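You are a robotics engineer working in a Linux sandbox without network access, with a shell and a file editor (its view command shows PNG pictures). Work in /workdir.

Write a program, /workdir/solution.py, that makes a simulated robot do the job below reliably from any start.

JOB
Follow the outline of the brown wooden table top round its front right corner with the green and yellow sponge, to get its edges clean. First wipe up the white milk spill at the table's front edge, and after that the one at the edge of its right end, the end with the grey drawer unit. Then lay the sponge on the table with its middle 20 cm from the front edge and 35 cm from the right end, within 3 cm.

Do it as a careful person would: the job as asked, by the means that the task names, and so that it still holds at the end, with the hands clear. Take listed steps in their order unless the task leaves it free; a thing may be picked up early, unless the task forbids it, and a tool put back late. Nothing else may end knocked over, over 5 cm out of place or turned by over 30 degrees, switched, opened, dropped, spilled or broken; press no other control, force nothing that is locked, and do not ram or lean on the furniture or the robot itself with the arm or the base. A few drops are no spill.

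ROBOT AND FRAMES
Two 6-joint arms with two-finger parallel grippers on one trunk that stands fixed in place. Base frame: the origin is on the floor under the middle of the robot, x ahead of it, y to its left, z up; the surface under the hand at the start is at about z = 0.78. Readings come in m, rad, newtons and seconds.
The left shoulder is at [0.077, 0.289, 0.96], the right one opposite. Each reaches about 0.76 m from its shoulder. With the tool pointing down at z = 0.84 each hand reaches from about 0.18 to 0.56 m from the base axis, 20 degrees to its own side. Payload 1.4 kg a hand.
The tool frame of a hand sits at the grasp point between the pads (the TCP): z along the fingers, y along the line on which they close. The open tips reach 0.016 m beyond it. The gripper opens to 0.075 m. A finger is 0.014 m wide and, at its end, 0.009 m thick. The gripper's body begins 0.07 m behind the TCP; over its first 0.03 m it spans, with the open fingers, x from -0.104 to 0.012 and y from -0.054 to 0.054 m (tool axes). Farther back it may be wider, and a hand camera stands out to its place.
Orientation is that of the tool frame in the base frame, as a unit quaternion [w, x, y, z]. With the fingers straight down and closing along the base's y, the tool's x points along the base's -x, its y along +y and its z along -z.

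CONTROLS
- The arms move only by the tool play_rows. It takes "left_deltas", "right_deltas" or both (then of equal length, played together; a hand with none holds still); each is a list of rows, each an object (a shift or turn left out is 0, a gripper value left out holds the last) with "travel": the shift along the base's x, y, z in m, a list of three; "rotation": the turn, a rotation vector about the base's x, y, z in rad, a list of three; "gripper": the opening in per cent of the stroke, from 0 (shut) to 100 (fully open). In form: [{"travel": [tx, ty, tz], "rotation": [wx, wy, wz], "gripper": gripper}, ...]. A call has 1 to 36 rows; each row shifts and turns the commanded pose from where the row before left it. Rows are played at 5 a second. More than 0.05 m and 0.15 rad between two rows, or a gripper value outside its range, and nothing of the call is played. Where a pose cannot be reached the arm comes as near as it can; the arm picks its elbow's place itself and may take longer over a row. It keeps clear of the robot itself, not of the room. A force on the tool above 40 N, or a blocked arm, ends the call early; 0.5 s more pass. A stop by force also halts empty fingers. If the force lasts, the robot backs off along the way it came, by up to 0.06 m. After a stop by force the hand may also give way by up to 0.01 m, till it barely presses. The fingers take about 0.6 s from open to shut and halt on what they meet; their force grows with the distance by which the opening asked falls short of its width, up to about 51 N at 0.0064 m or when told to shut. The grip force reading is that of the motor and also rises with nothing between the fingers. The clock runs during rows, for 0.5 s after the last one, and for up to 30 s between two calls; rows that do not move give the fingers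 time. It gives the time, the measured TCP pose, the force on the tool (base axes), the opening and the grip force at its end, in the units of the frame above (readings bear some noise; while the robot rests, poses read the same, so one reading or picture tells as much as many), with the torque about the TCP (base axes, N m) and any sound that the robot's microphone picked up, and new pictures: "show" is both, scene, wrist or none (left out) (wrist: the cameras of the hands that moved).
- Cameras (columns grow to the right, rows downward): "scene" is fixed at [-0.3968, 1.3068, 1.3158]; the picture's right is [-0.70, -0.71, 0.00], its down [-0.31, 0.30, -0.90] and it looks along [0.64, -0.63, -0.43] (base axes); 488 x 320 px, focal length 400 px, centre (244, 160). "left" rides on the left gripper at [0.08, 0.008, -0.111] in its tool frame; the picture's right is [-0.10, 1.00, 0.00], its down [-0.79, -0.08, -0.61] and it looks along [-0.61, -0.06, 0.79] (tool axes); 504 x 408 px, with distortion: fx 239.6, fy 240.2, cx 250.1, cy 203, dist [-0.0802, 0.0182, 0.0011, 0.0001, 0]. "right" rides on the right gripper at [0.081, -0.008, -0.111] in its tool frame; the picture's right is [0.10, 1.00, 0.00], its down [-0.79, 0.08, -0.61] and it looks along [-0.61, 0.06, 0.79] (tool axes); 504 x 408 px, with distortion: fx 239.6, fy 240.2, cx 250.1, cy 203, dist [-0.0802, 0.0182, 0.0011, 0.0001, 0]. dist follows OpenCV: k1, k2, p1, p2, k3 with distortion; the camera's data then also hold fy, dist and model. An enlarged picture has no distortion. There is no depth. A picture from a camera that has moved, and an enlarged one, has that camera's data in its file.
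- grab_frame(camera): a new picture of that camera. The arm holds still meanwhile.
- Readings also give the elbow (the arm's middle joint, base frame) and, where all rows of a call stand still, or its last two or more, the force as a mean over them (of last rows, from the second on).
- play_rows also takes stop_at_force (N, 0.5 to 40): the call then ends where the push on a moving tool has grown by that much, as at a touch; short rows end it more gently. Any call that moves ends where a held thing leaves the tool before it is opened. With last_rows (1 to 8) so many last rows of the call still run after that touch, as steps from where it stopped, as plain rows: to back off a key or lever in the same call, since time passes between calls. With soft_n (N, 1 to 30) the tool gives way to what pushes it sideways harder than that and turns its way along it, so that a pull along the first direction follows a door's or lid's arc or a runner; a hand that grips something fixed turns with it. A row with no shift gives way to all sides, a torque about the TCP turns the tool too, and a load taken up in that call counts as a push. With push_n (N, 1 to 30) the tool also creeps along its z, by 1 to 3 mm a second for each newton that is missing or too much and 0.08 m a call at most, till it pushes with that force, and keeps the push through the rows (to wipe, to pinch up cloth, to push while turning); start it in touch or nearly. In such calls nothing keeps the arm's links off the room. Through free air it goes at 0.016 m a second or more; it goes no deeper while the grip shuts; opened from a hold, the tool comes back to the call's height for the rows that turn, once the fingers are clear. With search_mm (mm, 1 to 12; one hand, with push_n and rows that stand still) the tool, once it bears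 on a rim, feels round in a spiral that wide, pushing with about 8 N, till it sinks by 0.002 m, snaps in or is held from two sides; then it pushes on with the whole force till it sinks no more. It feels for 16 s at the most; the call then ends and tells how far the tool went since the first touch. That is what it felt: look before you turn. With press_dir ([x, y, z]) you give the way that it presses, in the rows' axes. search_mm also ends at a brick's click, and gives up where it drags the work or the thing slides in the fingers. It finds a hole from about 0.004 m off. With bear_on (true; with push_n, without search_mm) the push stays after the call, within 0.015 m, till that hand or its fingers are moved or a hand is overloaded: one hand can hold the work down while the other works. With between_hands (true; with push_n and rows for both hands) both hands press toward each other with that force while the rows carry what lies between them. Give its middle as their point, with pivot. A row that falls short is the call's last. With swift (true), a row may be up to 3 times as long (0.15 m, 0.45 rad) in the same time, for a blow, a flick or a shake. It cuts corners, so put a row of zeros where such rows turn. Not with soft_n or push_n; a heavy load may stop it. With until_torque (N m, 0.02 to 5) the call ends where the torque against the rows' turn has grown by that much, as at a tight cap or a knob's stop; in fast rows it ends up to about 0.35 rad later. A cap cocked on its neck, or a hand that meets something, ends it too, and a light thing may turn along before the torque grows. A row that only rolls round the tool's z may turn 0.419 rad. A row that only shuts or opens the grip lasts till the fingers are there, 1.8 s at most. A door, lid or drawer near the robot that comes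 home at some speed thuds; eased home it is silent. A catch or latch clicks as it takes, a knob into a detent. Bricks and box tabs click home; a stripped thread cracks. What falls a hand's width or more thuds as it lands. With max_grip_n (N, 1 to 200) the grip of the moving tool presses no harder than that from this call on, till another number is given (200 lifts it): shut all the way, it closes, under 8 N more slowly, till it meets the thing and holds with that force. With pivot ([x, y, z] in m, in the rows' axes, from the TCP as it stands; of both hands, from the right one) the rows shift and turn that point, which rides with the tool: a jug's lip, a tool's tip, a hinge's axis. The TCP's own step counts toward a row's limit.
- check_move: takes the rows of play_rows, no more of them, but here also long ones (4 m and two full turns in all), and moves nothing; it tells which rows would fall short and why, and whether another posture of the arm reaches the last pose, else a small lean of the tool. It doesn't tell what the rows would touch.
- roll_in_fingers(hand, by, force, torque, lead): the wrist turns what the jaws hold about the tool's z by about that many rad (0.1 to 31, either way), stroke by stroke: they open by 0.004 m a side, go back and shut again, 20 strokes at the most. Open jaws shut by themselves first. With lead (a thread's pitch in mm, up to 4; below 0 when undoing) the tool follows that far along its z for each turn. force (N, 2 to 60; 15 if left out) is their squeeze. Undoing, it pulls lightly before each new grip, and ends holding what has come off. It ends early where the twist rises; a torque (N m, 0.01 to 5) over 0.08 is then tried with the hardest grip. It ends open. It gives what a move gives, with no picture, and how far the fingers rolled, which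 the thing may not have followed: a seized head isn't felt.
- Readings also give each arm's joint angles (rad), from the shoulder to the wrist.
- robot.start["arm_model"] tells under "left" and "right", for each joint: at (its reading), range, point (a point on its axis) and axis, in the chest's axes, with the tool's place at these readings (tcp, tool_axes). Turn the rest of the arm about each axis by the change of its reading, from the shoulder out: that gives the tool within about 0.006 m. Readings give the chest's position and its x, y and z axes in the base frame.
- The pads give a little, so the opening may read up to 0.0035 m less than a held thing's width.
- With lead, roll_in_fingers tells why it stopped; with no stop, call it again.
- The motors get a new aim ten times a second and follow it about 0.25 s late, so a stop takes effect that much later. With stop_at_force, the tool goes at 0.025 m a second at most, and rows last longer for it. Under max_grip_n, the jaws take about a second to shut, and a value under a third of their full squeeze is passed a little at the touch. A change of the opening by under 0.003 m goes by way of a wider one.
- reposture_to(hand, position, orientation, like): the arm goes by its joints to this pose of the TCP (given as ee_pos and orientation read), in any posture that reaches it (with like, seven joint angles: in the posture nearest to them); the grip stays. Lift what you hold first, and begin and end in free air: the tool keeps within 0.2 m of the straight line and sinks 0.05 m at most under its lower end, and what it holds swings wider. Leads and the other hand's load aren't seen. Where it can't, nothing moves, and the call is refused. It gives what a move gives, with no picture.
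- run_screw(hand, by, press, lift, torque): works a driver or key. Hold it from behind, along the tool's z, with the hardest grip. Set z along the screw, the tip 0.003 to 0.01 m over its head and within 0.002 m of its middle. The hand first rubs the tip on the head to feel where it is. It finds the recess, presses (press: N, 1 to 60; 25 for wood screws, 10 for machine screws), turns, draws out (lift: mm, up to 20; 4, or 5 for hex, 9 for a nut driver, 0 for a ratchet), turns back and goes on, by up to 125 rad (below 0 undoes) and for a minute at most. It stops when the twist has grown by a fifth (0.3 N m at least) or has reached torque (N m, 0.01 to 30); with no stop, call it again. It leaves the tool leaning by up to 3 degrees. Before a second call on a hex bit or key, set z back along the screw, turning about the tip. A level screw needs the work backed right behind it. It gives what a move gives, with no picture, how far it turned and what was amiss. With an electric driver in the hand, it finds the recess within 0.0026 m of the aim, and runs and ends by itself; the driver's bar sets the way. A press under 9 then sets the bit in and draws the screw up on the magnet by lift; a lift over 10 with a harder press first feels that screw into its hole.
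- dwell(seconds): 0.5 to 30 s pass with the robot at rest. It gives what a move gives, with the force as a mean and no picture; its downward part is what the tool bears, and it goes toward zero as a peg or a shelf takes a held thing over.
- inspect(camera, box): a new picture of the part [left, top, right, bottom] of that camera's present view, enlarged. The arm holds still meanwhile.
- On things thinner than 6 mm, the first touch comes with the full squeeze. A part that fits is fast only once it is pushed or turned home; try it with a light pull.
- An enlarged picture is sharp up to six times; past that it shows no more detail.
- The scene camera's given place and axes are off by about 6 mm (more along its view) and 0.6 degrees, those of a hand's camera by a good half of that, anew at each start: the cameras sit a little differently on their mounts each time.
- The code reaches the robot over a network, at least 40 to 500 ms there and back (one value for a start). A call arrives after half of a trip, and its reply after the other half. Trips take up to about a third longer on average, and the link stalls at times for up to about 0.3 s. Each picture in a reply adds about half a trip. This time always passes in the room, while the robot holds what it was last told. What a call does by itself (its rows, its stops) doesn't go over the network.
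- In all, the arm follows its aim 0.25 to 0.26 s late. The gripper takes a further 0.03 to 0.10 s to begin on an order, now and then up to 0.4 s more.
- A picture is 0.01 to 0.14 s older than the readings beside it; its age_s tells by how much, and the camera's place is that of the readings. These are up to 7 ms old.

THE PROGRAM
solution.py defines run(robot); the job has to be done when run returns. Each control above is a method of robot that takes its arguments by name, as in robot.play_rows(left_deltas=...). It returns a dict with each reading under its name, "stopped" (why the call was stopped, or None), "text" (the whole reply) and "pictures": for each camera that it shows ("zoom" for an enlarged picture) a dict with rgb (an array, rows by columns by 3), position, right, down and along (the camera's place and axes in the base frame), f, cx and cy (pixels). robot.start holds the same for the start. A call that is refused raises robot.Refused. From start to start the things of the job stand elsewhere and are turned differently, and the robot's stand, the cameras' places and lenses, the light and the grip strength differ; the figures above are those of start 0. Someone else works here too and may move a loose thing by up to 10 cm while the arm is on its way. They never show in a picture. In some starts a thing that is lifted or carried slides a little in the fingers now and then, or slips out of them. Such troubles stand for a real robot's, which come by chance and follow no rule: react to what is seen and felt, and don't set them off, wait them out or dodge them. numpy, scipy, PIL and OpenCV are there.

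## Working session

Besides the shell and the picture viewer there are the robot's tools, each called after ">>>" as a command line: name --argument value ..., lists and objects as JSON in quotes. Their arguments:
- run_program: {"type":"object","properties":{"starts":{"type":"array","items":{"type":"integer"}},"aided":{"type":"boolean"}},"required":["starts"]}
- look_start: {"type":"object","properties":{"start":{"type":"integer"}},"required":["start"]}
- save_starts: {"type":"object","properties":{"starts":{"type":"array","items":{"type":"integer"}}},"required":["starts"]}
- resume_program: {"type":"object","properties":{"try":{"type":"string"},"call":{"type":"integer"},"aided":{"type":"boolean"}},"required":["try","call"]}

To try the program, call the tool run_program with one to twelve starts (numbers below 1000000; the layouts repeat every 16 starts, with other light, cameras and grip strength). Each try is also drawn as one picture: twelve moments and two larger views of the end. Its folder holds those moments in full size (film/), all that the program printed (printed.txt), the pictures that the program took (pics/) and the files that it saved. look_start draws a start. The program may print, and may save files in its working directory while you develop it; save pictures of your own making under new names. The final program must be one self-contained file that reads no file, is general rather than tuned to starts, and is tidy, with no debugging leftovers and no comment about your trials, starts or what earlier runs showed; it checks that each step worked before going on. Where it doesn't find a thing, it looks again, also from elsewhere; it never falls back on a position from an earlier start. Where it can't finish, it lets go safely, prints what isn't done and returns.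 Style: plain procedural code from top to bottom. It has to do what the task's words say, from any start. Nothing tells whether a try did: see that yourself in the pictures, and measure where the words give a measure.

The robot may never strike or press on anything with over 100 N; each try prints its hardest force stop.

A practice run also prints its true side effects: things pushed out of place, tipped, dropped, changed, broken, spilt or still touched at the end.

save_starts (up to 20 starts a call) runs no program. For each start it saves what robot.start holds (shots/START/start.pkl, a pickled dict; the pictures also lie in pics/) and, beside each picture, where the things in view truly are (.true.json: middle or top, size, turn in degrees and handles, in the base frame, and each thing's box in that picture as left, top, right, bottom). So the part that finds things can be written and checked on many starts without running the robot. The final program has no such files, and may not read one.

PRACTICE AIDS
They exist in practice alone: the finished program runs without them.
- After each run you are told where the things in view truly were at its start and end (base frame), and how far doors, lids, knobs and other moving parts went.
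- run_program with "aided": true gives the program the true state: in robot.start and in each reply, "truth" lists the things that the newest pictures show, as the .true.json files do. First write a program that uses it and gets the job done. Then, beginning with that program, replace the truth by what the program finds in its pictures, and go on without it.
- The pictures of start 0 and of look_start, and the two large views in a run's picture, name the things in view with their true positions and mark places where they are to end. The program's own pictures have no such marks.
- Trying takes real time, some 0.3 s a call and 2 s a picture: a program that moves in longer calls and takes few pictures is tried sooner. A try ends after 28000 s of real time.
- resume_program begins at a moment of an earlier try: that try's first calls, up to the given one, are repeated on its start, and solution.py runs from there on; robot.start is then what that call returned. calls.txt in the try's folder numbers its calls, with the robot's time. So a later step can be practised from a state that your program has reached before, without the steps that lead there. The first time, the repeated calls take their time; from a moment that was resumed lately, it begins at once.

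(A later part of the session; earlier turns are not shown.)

>>> run_program --starts '[0,1,2,3,10,11]' --aided true

```text
start 0: the program ran to its end; ended at 460 s after 292 calls; force stops 0; side effects: none; picture: runs/022_start0/film.png
truly, at the start (base frame, m): sponge middle [0.34, 0.246, 0.796]; table front strip top [0.407, 0.55, 0.78], turned -90.0 degrees; parcel scale tare button middle [0.576, -0.25, 0.844], slid to -0.0 (shut 0.0, open 0.002); parcel scale middle [0.695, -0.19, 0.97], turned -90.0 degrees
truly, at the end (base frame, m): sponge middle [0.48, 0.024, 0.796]; table front strip top [0.407, 0.55, 0.78], turned -90.0 degrees; parcel scale tare button middle [0.576, -0.25, 0.844], slid to -0.0 (shut 0.0, open 0.002); rubber stamp middle [0.66, -0.46, 0.909], turned -80.0 degrees
truly, parts that move: parcel scale tare button slides from 0 (shut) to 2 (open) mm: -0 at the start, -0 to -0 on the way, -0 at the end; feed key slides from 0 (shut) to 3 (open) mm: -0 at the start, -0 to -0 on the way, -0 at the end
INJECT carry 1 left 0.0002 ['fetch', 'set_aside']
INJECT carry 3 right 0.0 ['wipe_edges']
milk left at the front: 0.0 square cm
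milk left at the end: 0.0 square cm
the sponge lies 0.5 cm from its place
done

start 1: the program ran to its end; ended at 544 s after 375 calls; force stops 0; side effects: none; picture: runs/022_start1/film.png
truly, at the start (base frame, m): sponge middle [0.439, 0.214, 0.796]; table front strip top [0.457, 0.6, 0.78], turned -90.0 degrees; parcel scale tare button middle [0.626, -0.2, 0.844], slid to -0.0 (shut 0.0, open 0.002)
truly, at the end (base frame, m): sponge middle [0.532, 0.077, 0.796]; table front strip top [0.457, 0.6, 0.78], turned -90.0 degrees
truly, parts that move: parcel scale tare button slides from 0 (shut) to 2 (open) mm: -0 at the start, -0 to -0 on the way, -0 at the end; feed key slides from 0 (shut) to 3 (open) mm: -0 at the start, -0 to -0 on the way, -0 at the end; mode dial turns from -40 (shut) to 40 (open) degrees: -40 at the start, -40 to -40 on the way, -40 at the end
INJECT carry 2 right 0.0006 ['wipe_edges']
INJECT scrub 5 right 0.0018 ['wipe_edges']
milk left at the front: 0.0 square cm
INJECT outline 2 right 0.0016 ['wipe_edges']
INJECT scrub 45 right 0.0 ['wipe_edges']
milk left at the end: 0.0 square cm
the sponge lies 0.3 cm from its place
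done

start 2: the program ran to its end; ended at 623 s after 393 calls; force stops 0; side effects: none; picture: runs/022_start2/film.png
truly, at the start (base frame, m): sponge middle [0.523, 0.257, 0.796]; table front strip top [0.507, 0.6, 0.78], turned -90.0 degrees
truly, at the end (base frame, m): sponge middle [0.579, 0.08, 0.796]; table front strip top [0.507, 0.6, 0.78], turned -90.0 degrees
truly, parts that move: parcel scale tare button slides from 0 (shut) to 2 (open) mm: -0 at the start, -0 to -0 on the way, -0 at the end; mode dial turns from -40 (shut) to 40 (open) degrees: -40 at the start, -40 to -40 on the way, -40 at the end; feed key slides from 0 (shut) to 3 (open) mm: -0 at the start, -0 to -0 on the way, -0 at the end
INJECT scrub 5 right 0.0013 ['wipe_edges']
milk left at the front: 0.0 square cm
INJECT outline 2 right 0.0274 ['wipe_edges']
INJECT scrub 45 right 0.0 ['wipe_edges']
INJECT carry 2 right 0.0 ['wipe_edges']
milk left at the end: 0.0 square cm
the sponge lies 0.0 cm from its place
done

start 3: the program ran to its end; ended at 570 s after 397 calls; force stops 0; side effects: none; picture: runs/022_start3/film.png
truly, at the start (base frame, m): sponge middle [0.453, 0.228, 0.796]; table front strip top [0.507, 0.65, 0.78], turned -90.0 degrees; parcel scale tare button middle [0.676, -0.15, 0.844], slid to -0.0 (shut 0.0, open 0.002)
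truly, at the end (base frame, m): sponge middle [0.581, 0.127, 0.796]; table front strip top [0.507, 0.65, 0.78], turned -90.0 degrees
truly, parts that move: parcel scale tare button slides from 0 (shut) to 2 (open) mm: -0 at the start, -0 to -0 on the way, -0 at the end; mode dial turns from -40 (shut) to 40 (open) degrees: -40 at the start, -40 to -40 on the way, -40 at the end; feed key slides from 0 (shut) to 3 (open) mm: -0 at the start, -0 to -0 on the way, -0 at the end
INJECT carry 2 right 0.0 ['wipe_edges']
INJECT scrub 5 right 0.0747 ['wipe_edges']
milk left at the front: 0.0 square cm
INJECT outline 2 right 0.0276 ['wipe_edges']
INJECT scrub 45 right 0.0012 ['wipe_edges']
milk left at the end: 0.0 square cm
the sponge lies 0.4 cm from its place
done

start 10: the program ran to its end; ended at 560 s after 379 calls; force stops 0; side effects: none; picture: runs/022_start10/film.png
truly, at the start (base frame, m): sponge middle [0.598, 0.152, 0.796]; table front strip top [0.507, 0.55, 0.78], turned -90.0 degrees
truly, at the end (base frame, m): sponge middle [0.588, 0.023, 0.796]; table front strip top [0.507, 0.55, 0.78], turned -90.0 degrees
truly, parts that move: parcel scale tare button slides from 0 (shut) to 2 (open) mm: -0 at the start, -0 to -0 on the way, -0 at the end; undo key slides from 0 (shut) to 3 (open) mm: -0 at the start, -0 to -0 on the way, -0 at the end; mode dial turns from -40 (shut) to 40 (open) degrees: -40 at the start, -40 to -40 on the way, -40 at the end; print key slides from 0 (shut) to 3 (open) mm: -0 at the start, -0 to -0 on the way, -0 at the end; terminal power switch turns from -12 (shut) to 12 (open) degrees: 12 at the start, 12 to 12 on the way, 12 at the end
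INJECT carry 2 right 0.0001 ['wipe_edges']
INJECT scrub 5 right 0.0036 ['wipe_edges']
milk left at the front: 0.0 square cm
INJECT outline 2 right 0.0025 ['wipe_edges']
INJECT scrub 45 right 0.0 ['wipe_edges']
milk left at the end: 0.0 square cm
the sponge lies 0.8 cm from its place
done

start 11: the program ran to its end; ended at 29 s after 20 calls; force stops 0; side effects: sponge was laid on the spill, not wiped over it; picture: runs/022_start11/film.png
truly, at the start (base frame, m): sponge middle [0.435, 0.181, 0.796]; table front strip top [0.407, 0.6, 0.78], turned -90.0 degrees
truly, at the end (base frame, m): sponge middle [0.435, 0.181, 0.796]; table front strip top [0.407, 0.6, 0.78], turned -90.0 degrees; rubber stamp middle [0.66, -0.41, 0.909], turned -80.0 degrees; ink pad middle [0.68, -0.55, 0.878], turned -90.0 degrees
truly, parts that move: parcel scale tare button slides from 0 (shut) to 2 (open) mm: -0 at the start, -0 to -0 on the way, -0 at the end
stopped: the spills lie out of reach
not done: wiping up the spill at the front; wiping up the spill at the end; following the outline round the corner; laying the sponge in its place
```

```bash
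cd /workdir && cat -n dev/src.py | sed -n 1,420p
```

```text
     1	"""Wipe two milk spills along a table's outline with a sponge, then lay the sponge down.
     2	
     3	The arms do not stand quite where they read, so every hand picture also refines one estimate of
     4	the table, the spills and each arm's errors. A pose is [x, y, z, yaw, tilt, roll] of the true tool
     5	in the base frame; tilt swings the fingers forward, which lengthens the reach. A place on the
     6	table is (distance from the front edge, distance from the right end).
     7	"""
     8	import cv2
     9	import numpy as np
    10	from scipy.optimize import least_squares
    11	from scipy.spatial.transform import Rotation
    12	
    13	GOAL = np.array([0.20, 0.35])
    14	TABLE_HEIGHT = 0.78
    15	EDGE_PROFILE = ((0.010, -0.001), (0.001, -0.012), (0.001, -0.025))  # inset, height
    16	SPONGE_HALF = np.array([0.045, 0.0305])
    17	SPONGE_HEIGHT = 0.032
    18	SPONGE_ROUNDING = 0.007
    19	FINGERTIP = (0.003, 0.0026, 0.016)  # in the tool frame; y counts from the pad's face
    20	
    21	CAMERA = np.array([0.081, 0.0, -0.111])  # in the tool frame
    22	SHELF = (0.20, 0.885)  # a hand camera clears the robot's own shelf beyond this x or above this z
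    23	
    24	GRASP_HEIGHT = 0.024
    25	CARRY_HEIGHT = 0.050
    26	GRIP_N = 15
    27	PRESS_N = 2
    28	SLACK = 0.010  # how far an arm has to stay from full stretch
    29	TILTS = np.radians([28, 22, 35, 16, 10])  # in order of preference
    30	# The stages of coming down on the sponge and of leaving it: a height, and how far aside the hand may be there.
    31	DESCENT = ((0.075, 0.03), (0.055, 0.015), (0.040, 0.008), (0.028, 0.0035), (0.014, 0.005), (0.0, 0.008))
    32	ASCENT = ((0.0, 0.02), (0.007, 0.02), (0.013, 0.02), (0.020, 0.02), (0.032, 0.02))
    33	
    34	HANDS = ("left", "right")
    35	OTHER = {"left": "right", "right": "left"}
    36	JOINTS = [0, 1, 3, 4, 5, 6]
    37	FINGERS_DOWN = np.diag([-1.0, 1.0, -1.0])
    38	REST = {"left": np.array([0.25, 0.42, 0.97, 0.0, 0.3, 0.0]),
    39	        "right": np.array([0.25, -0.40, 0.97, 0.0, 0.3, 0.0])}
    40	
    41	# The estimate: the table's corner (x, y, z, yaw), the spills' middles, and for each arm six joint
    42	# offsets, a shift of the hand, and a shift and a turn of the camera on its mount.
    43	SPILL = {"front": slice(4, 6), "end": slice(6, 8)}
    44	ARM = {"left": slice(8, 23), "right": slice(23, 38)}
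    45	ARM_SPREAD = [0.015, 0.015, 0.015, 0.04, 0.04, 0.08] + [0.005] * 3 + [0.003] * 3 + [0.006] * 3
    46	SPREAD = np.array([0.2, 0.2, 0.008, 0.2] + [0.2] * 4 + ARM_SPREAD * 2)
    47	JOINT_PLAY = np.array([0.004, 0.004, 0.003, 0.006, 0.006, 0.006])
    48	ACROSS = {"front": 0, "end": 1}  # the table coordinate that runs across each edge
    49	
    50	job = {}
    51	
    52	
    53	# ---------------------------------------------------------------- geometry
    54	
    55	def turn(vector):
    56	    return cv2.Rodrigues(np.asarray(vector, float))[0]
    57	
    58	
    59	def turn_between(start, end):
    60	    return Rotation.from_matrix(end @ start.T).as_rotvec()
    61	
    62	
    63	def flat_turn(angle):
    64	    return np.array([[np.cos(angle), -np.sin(angle)], [np.sin(angle), np.cos(angle)]])
    65	
    66	
    67	def wrap(angle, period=2 * np.pi):
    68	    return (angle + period / 2) % period - period / 2
    69	
    70	
    71	def axes_of(pose):
    72	    return Rotation.from_euler("ZYX", [pose[3], -pose[4], pose[5]]).as_matrix() @ FINGERS_DOWN
    73	
    74	
    75	def raised(pose, height, back=0.0):
    76	    return pose + [-back * np.cos(pose[3]), -back * np.sin(pose[3]), height, 0, 0, 0]
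    77	
    78	
    79	def to_table(points, estimate=None):
    80	    table = job["estimate"] if estimate is None else estimate
    81	    return (points - table[:2]) @ flat_turn(table[3])
    82	
    83	
    84	def to_base(places):
    85	    return job["estimate"][:2] + np.asarray(places) @ flat_turn(job["estimate"][3]).T
    86	
    87	
    88	def table_pose(place, height, yaw, tilt):
    89	    return np.r_[to_base(place), job["estimate"][2] + height, job["estimate"][3] + yaw, tilt, 0.0]
    90	
    91	
    92	def polygon_middle(points):
    93	    following = np.roll(points, -1, axis=0)
    94	    cross = points[:, 0] * following[:, 1] - following[:, 0] * points[:, 1]
    95	    return (points + following).T @ cross / (3 * cross.sum())
    96	
    97	
    98	def outside_sponge(points, sponge):
    99	    """Signed distance of points from the outline of a sponge at (x, y, yaw)."""
   100	    beyond = np.abs((points - sponge[:2]) @ flat_turn(sponge[2])) - SPONGE_HALF + SPONGE_ROUNDING
   101	    return np.linalg.norm(np.maximum(beyond, 0), axis=1) + np.minimum(beyond.max(axis=1), 0) - SPONGE_ROUNDING
   102	
   103	
   104	# ---------------------------------------------------------------- arm model
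   105	
   106	def read_arm_model(start, hand):
   107	    model, chest = start["arm_model"][hand], np.array(start["chest position"])
   108	    axes = np.array(model["axis"])[JOINTS]
   109	    return {"at": np.array(model["at"])[JOINTS], "range": np.array(model["range"])[JOINTS],
   110	            "points": np.array(model["point"])[JOINTS] + chest,
   111	            "axes": axes / np.linalg.norm(axes, axis=1, keepdims=True),
   112	            "tcp": np.array(model["tcp"]) + chest,
   113	            "tool": Rotation.from_matrix(np.array(model["tool_axes"]).T).as_matrix()}
   114	
   115	
   116	def forward(hand, joints):
   117	    """Tool position, tool axes, Jacobian and joint places at these joint angles."""
   118	    model = job["model"][hand]
   119	    rotation, shift, axes, points = np.eye(3), np.zeros(3), [], []
   120	    for axis, point, angle in zip(model["axes"], model["points"], joints - model["at"]):
   121	        axes.append(rotation @ axis)
   122	        points.append(rotation @ point + shift)
   123	        rotation = rotation @ turn(axis * angle)
   124	        shift = points[-1] - rotation @ point
   125	    position, axes, points = rotation @ model["tcp"] + shift, np.array(axes), np.array(points)
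   126	    return position, rotation @ model["tool"], np.vstack([np.cross(axes, position - points).T, axes.T]), points
   127	
   128	
   129	def true_tool(position, axes, jacobian, errors):
   130	    """Where a tool that reads (position, axes) truly is."""
   131	    twist = jacobian @ errors[:6]
   132	    return position + twist[:3] + axes @ errors[6:9], turn(twist[3:]) @ axes
   133	
   134	
   135	def solve_arm(hand, pose):
   136	    """The reading (position, axes) that puts the true tool at pose, and the reach to spare there."""
   137	    model, errors = job["model"][hand], job["estimate"][ARM[hand]]
   138	    wanted, weight = axes_of(pose), np.array([1, 1, 1, 0.3, 0.3, 0.3])
   139	    joints = model["at"].copy()
   140	    for _ in range(30):
   141	        position, axes, jacobian, points = forward(hand, joints)
   142	        true_position, true_axes = true_tool(position, axes, jacobian, errors)
   143	        miss = weight * np.r_[pose[:3] - true_position, turn_between(true_axes, wanted)]
   144	        if np.linalg.norm(miss) < 3e-4:
   145	            break
   146	        scaled = weight[:, None] * jacobian
   147	        step = scaled.T @ np.linalg.solve(scaled @ scaled.T + 1e-4 * np.eye(6), miss)
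   148	        joints = np.clip(joints + step * min(1, 0.5 / np.abs(step).max()),
   149	                         model["range"][:, 0] + 0.05, model["range"][:, 1] - 0.05)
   150	    shoulder, elbow, wrist = points[1:4]
   151	    spare = np.linalg.norm(elbow - shoulder) + np.linalg.norm(wrist - elbow) - np.linalg.norm(wrist - shoulder)
   152	    if np.linalg.norm(miss) > 0.002:
   153	        spare = -np.linalg.norm(miss)
   154	    return position + pose[:3] - true_position, wanted @ true_axes.T @ axes, spare
   155	
   156	
   157	def spare_reach(hand, *poses):
   158	    """The least reach to spare over the poses; below zero if one is out of reach or meets the shelf."""
   159	    spares = []
   160	    for pose in poses:
   161	        position, axes, spare = solve_arm(hand, pose)
   162	        cameras = np.array([position + axes @ CAMERA, pose[:3] + axes_of(pose) @ CAMERA])
   163	        clearance = (cameras[:, [0, 2]] - SHELF).max(axis=1).min()
   164	        spares.append(spare if clearance > 0 else min(spare, clearance))
   165	    return min(spares)
   166	
   167	
   168	def outward(hand, point):
   169	    """The direction from the hand's shoulder to a point."""
   170	    offset = point[:2] - job["model"][hand]["points"][0][:2]
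   171	    return np.arctan2(offset[1], offset[0])
   172	
   173	
   174	# ---------------------------------------------------------------- motion
   175	
   176	def reading(hand):
   177	    w, x, y, z = job["reply"][hand + "_orientation"]
   178	    return np.array(job["reply"][hand + "_ee_pos"]), Rotation.from_quat([x, y, z, w]).as_matrix()
   179	
   180	
   181	def jacobian_now(hand):
   182	    return forward(hand, np.array(job["reply"][hand + "_joint angles"])[JOINTS])[2]
   183	
   184	
   185	def pose_of(hand, position, axes):
   186	    position, axes = true_tool(position, axes, jacobian_now(hand), job["estimate"][ARM[hand]])
   187	    yaw, pitch, roll = Rotation.from_matrix(axes @ FINGERS_DOWN).as_euler("ZYX")
   188	    return np.r_[position, yaw, -pitch, roll]
   189	
   190	
   191	def pose_now(hand):
   192	    return pose_of(hand, *reading(hand))
   193	
   194	
   195	def play(hand, rows, **options):
   196	    """Play rows; tell whether they all ran."""
   197	    for first in range(0, len(rows), 36):
   198	        reply = job["robot"].play_rows(**{hand + "_deltas": rows[first:first + 36]}, **options)
   199	        job["reply"] = reply
   200	        if reply["stopped"] or "out of reach" in reply["text"]:
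   201	            job["aim"][hand] = reading(hand)
   202	            return False
   203	    return True
   204	
   205	
   206	def move(hand, poses, step=0.03, **options):
   207	    """Take the true tool through the poses in straight lines; tell whether it got through."""
   208	    position, axes = job["aim"][hand]
   209	    last, rows = pose_of(hand, position, axes), []
   210	    for pose in poses:
   211	        count = int(np.ceil(max(np.linalg.norm((pose - last)[:3]) / step, np.abs(pose - last)[3:].sum() / 0.1, 1)))
   212	        for between in np.linspace(last, pose, count + 1)[1:]:
   213	            next_position, next_axes, _ = solve_arm(hand, between)
   214	            rows += split_row(next_position - position, turn_between(axes, next_axes))
   215	            position, axes = next_position, next_axes
   216	        last = pose
   217	    job["aim"][hand] = position, axes
   218	    return play(hand, rows, **options)
   219	
   220	
   221	def split_row(travel, rotation):
   222	    count = int(max(np.linalg.norm(travel) / 0.045, np.linalg.norm(rotation) / 0.14)) + 1
   223	    return [{"travel": (travel / count).tolist(), "rotation": (rotation / count).tolist()}] * count
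   224	
   225	
   226	def settle(hand, tolerance=0.003):
   227	    """Take out what the soft joints leave between the aim and the reading, without bearing down hard."""
   228	    room_below = 0.015
   229	    for _ in range(3):
   230	        (position, axes), (aim, aim_axes) = reading(hand), job["aim"][hand]
   231	        travel, rotation = aim - position, turn_between(axes, aim_axes)
   232	        travel[2] = max(travel[2], -room_below)
   233	        room_below += travel[2]
   234	        if np.linalg.norm(travel) < tolerance and np.linalg.norm(rotation) < 0.03:
   235	            return
   236	        if not play(hand, split_row(travel, rotation)):
   237	            return
   238	
   239	
   240	def rise(hand, height):
   241	    """Go straight up, if the tool is less than this far above the table."""
   242	    pose = pose_now(hand)
   243	    lift = job["estimate"][2] + height - pose[2]
   244	    if lift > 0.01:
   245	        move(hand, [raised(pose, lift)], step=0.015)
   246	        settle(hand, 0.008)
   247	
   248	
   249	def go_to_rest(hand):
   250	    if np.linalg.norm(pose_now(hand)[:3] - REST[hand][:3]) > 0.04:
   251	        rise(hand, 0.10)
   252	        move(hand, [REST[hand]])
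   253	
   254	
   255	def set_fingers(hand, opening):
   256	    play(hand, [{"gripper": opening}, {}], max_grip_n=GRIP_N)
   257	
   258	
   259	def holds_sponge(hand):
   260	    reply = job["reply"]
   261	    return 0.012 < reply[hand + "_gripper_width"] < 0.062 and reply[hand + "_grip_force"] > 2
   262	
   263	
   264	# ---------------------------------------------------------------- pictures
   265	
   266	def grown(mask, pixels):
   267	    kernel = cv2.getStructuringElement(cv2.MORPH_ELLIPSE, (2 * pixels + 1, 2 * pixels + 1))
   268	    return cv2.dilate(mask.astype(np.uint8), kernel) > 0
   269	
   270	
   271	def cleaned(mask):
   272	    kernel = np.ones((3, 3), np.uint8)
   273	    mask = cv2.morphologyEx(mask.astype(np.uint8), cv2.MORPH_CLOSE, kernel)
   274	    return cv2.morphologyEx(mask, cv2.MORPH_OPEN, kernel) > 0
   275	
   276	
   277	def blobs(mask, least):
   278	    count, labels, stats, _ = cv2.connectedComponentsWithStats(mask.astype(np.uint8))
   279	    return [labels == k for k in range(1, count) if stats[k, cv2.CC_STAT_AREA] >= least]
   280	
   281	
   282	def outline(mask):
   283	    contours, _ = cv2.findContours(mask.astype(np.uint8), cv2.RETR_EXTERNAL, cv2.CHAIN_APPROX_NONE)
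   284	    return max(contours, key=len)[:, 0]
   285	
   286	
   287	def inward(mask, pixels):
   288	    """Unit directions in the picture that lead from these outline pixels into the mask."""
   289	    smooth = cv2.GaussianBlur(mask.astype(np.float32), (0, 0), 2.5)
   290	    slope = np.stack([cv2.Sobel(smooth, cv2.CV_32F, 1, 0), cv2.Sobel(smooth, cv2.CV_32F, 0, 1)], axis=-1)
   291	    slope = slope[pixels[:, 1], pixels[:, 0]]
   292	    return slope / (np.linalg.norm(slope, axis=1, keepdims=True) + 1e-9)
   293	
   294	
   295	def spread_out(items, count):
   296	    return items[np.linspace(0, len(items) - 1, min(count, len(items))).astype(int)]
   297	
   298	
   299	def rays_of(view, pixels):
   300	    flat = cv2.undistortPoints(np.asarray(pixels, float).reshape(-1, 1, 2), view["lens"], view["dist"])
   301	    return np.c_[flat.reshape(-1, 2), np.ones(len(pixels))]
   302	
   303	
   304	def pixels_of(view, camera, points):
   305	    local = (points - camera[0]) @ camera[1]
   306	    local[:, 2] = np.maximum(local[:, 2], 0.5 * np.linalg.norm(local[:, :2], axis=1))
   307	    return cv2.projectPoints(local, np.zeros(3), np.zeros(3), view["lens"], view["dist"])[0][:, 0]
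   308	
   309	
   310	def hits(camera, rays, height):
   311	    """Where rays of a camera meet the level plane at this height."""
   312	    directions = rays @ camera[1].T
   313	    return camera[0][:2] + directions[:, :2] * ((height - camera[0][2]) / np.minimum(directions[:, 2:], -1e-3))
   314	
   315	
   316	def blur_on_table(view, camera, points):
   317	    """How uncertain points on the table are, from the size of a pixel there."""
   318	    height = camera[0][2] - job["estimate"][2]
   319	    squared = ((points - camera[0][:2]) ** 2).sum(axis=-1) + height ** 2
   320	    return 0.0008 + squared / height / view["lens"][0, 0]
   321	
   322	
   323	def camera_on_tool(view, errors):
   324	    return view["mount"][0] + errors[9:12], turn(errors[12:15]) @ view["mount"][1]
   325	
   326	
   327	def camera_of(view, estimate, joint_play=0.0):
   328	    """The true place and axes of the camera that took a view."""
   329	    errors = estimate[ARM[view["hand"]]].copy()
   330	    errors[:6] += joint_play
   331	    position, axes = true_tool(*view["tool"], view["jacobian"], errors)
   332	    place, mount = camera_on_tool(view, errors)
   333	    return position + axes @ place, axes @ mount
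   334	
   335	
   336	def make_view(hand, picture):
   337	    """Sort a hand picture into wood, green and white, taking the gripper's body as neutral grey."""
   338	    position, axes = reading(hand)
   339	    camera_axes = Rotation.from_matrix(np.array([picture["right"], picture["down"], picture["along"]]).T)
   340	    view = {"hand": hand, "tool": (position, axes), "jacobian": jacobian_now(hand),
   341	            "mount": (axes.T @ (picture["position"] - position), axes.T @ camera_axes.as_matrix()),
   342	            "lens": np.array([[picture["f"], 0, picture["cx"]],
   343	                              [0, picture.get("fy", picture["f"]), picture["cy"]], [0, 0, 1]]),
   344	            "dist": np.array(picture.get("dist", np.zeros(5)), float),
   345	            "gap": job["reply"][hand + "_gripper_width"] / 2}
   346	    image = cv2.GaussianBlur(np.asarray(picture["rgb"], np.float32), (0, 0), 0.7) + 0.5
   347	    rows, columns = image.shape[:2]
   348	    grey = np.median(image[int(0.86 * rows):int(0.97 * rows), int(0.38 * columns):int(0.62 * columns)], axis=(0, 1))
   349	    red, green, blue = (image * grey.mean() / grey).transpose(2, 0, 1)
   350	    brown = (green > 0.48 * red) & (green < 0.80 * red)
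   351	    plain = brown & (blue < 0.44 * red) & (red > 0.8 * grey.mean())
   352	    level = np.median(red[plain]) if plain.any() else 3 * grey.mean()
   353	    view["wood"] = cleaned(plain | brown & (blue < 0.6 * red) & (red > 0.6 * level))
   354	    view["green"] = cleaned((green > 1.15 * red) & (green > 1.15 * blue) & (green > 0.1 * level))
   355	    view["foam"] = cleaned((green >= 0.80 * red) & (green <= 1.15 * red) & (blue < 0.6 * red))
   356	    view["white"] = (blue > 0.66 * red) & (blue > 0.6 * level) & ~view["green"]
   357	    view["dark"] = (red - blue < 0.3 * level) & (red < 0.7 * level) & ~view["green"]
   358	    view["paleness"] = blue / red
   359	
   360	    zone = np.zeros((rows, columns), np.uint8)
   361	    mount = camera_on_tool(view, job["estimate"][ARM[hand]])
   362	    finger = np.array([[0.005, 0, 0.016], [0.005, 0.005, 0.016], [-0.02, 0.045, -0.05],
   363	                       [-0.09, 0, -0.07], [-0.09, 0.04, -0.07]]) + [0, view["gap"], 0]
   364	    for side in (-1, 1):
   365	        corners = pixels_of(view, mount, finger * [1, side, 1])
   366	        cv2.fillConvexPoly(zone, cv2.convexHull(corners.astype(np.int32)), 1)
   367	    zone[int(0.7 * rows):] = 1
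   368	    view["blind"] = grown(cleaned(grown(zone, 14) & view["dark"] & ~view["wood"] & ~view["foam"]), 4)
   369	    view["blind"][:3] = view["blind"][int(0.78 * rows):] = view["blind"][:, :3] = view["blind"][:, -3:] = True
   370	    return view
   371	
   372	
   373	def find_fingertips(view):
   374	    """The ray to each fingertip that stands clear against the wood."""
   375	    mount, tips, half = camera_on_tool(view, job["estimate"][ARM[view["hand"]]]), [], 22
   376	    for side in (-1, 1):
   377	        tip = np.array([FINGERTIP[0], side * (view["gap"] + FINGERTIP[1]), FINGERTIP[2]])
   378	        left, top = np.round(pixels_of(view, mount, tip[None])[0]).astype(int) - half
   379	        window = np.s_[top:top + 2 * half, left:left + 2 * half]
   380	        for finger in blobs(view["dark"][window], 100):
   381	            rows, columns = np.nonzero(finger)
   382	            around = grown(finger, 5) & ~grown(finger, 2)
   383	            around[rows.min() + 8:] = False
   384	            if rows.min() > 5 and finger[-1].any() and view["wood"][window][around].mean() > 0.95:
   385	                end = rows < rows.min() + 4
   386	                tips.append((tip, rays_of(view, [[columns[end].mean() + left, rows[end].mean() + top]])[0]))
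   387	    return tips
   388	
   389	
   390	def find_edges(view, camera):
   391	    """Rays along the straight borders of the wood that are the front edge and the right end."""
   392	    regions = blobs(view["wood"], 1500)
   393	    if not regions:
   394	        return {}
   395	    pixels = np.vstack([outline(region) for region in regions])
   396	    pixels = pixels[~view["blind"][pixels[:, 1], pixels[:, 0]]]
   397	    if len(pixels) < 40:
   398	        return {}
   399	    into = inward(view["wood"], pixels)
   400	    pixels = pixels - 0.5 * into
   401	    rays, height = rays_of(view, pixels), job["estimate"][2] - 0.012
   402	    points = hits(camera, rays, height)
   403	    along = hits(camera, rays_of(view, pixels + into[:, ::-1] * [1, -1]), height) - points
   404	    normals = along[:, ::-1] * [1, -1] / (np.linalg.norm(along, axis=1, keepdims=True) + 1e-12)
   405	    normals *= np.sign((normals * (hits(camera, rays_of(view, pixels + into), height) - points)).sum(axis=1))[:, None]
   406	    sharp = blur_on_table(view, camera, points) < 0.008
   407	
   408	    edges = {}
   409	    for name, across in ACROSS.items():
   410	        facing = job["estimate"][3] + across * np.pi / 2
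   411	        usable = sharp & (normals @ [np.cos(facing), np.sin(facing)] > 0.8)
   412	        if job["table seen"]:
   413	            usable &= np.abs(to_table(points)[:, across]) < (0.025 if job["views"][view["hand"]] > 1 else 0.07)
   414	        candidates, best = np.flatnonzero(usable), []
   415	        if len(candidates) < 40:
   416	            continue
   417	        for angle in facing + np.radians(np.arange(-20, 20.1, 0.5)):
   418	            offsets = points[candidates] @ [np.cos(angle), np.sin(angle)]
   419	            ordered = np.sort(offsets)
   420	            first = np.argmax(np.searchsorted(ordered, ordered + 0.005) - np.arange(len(ordered)))
```

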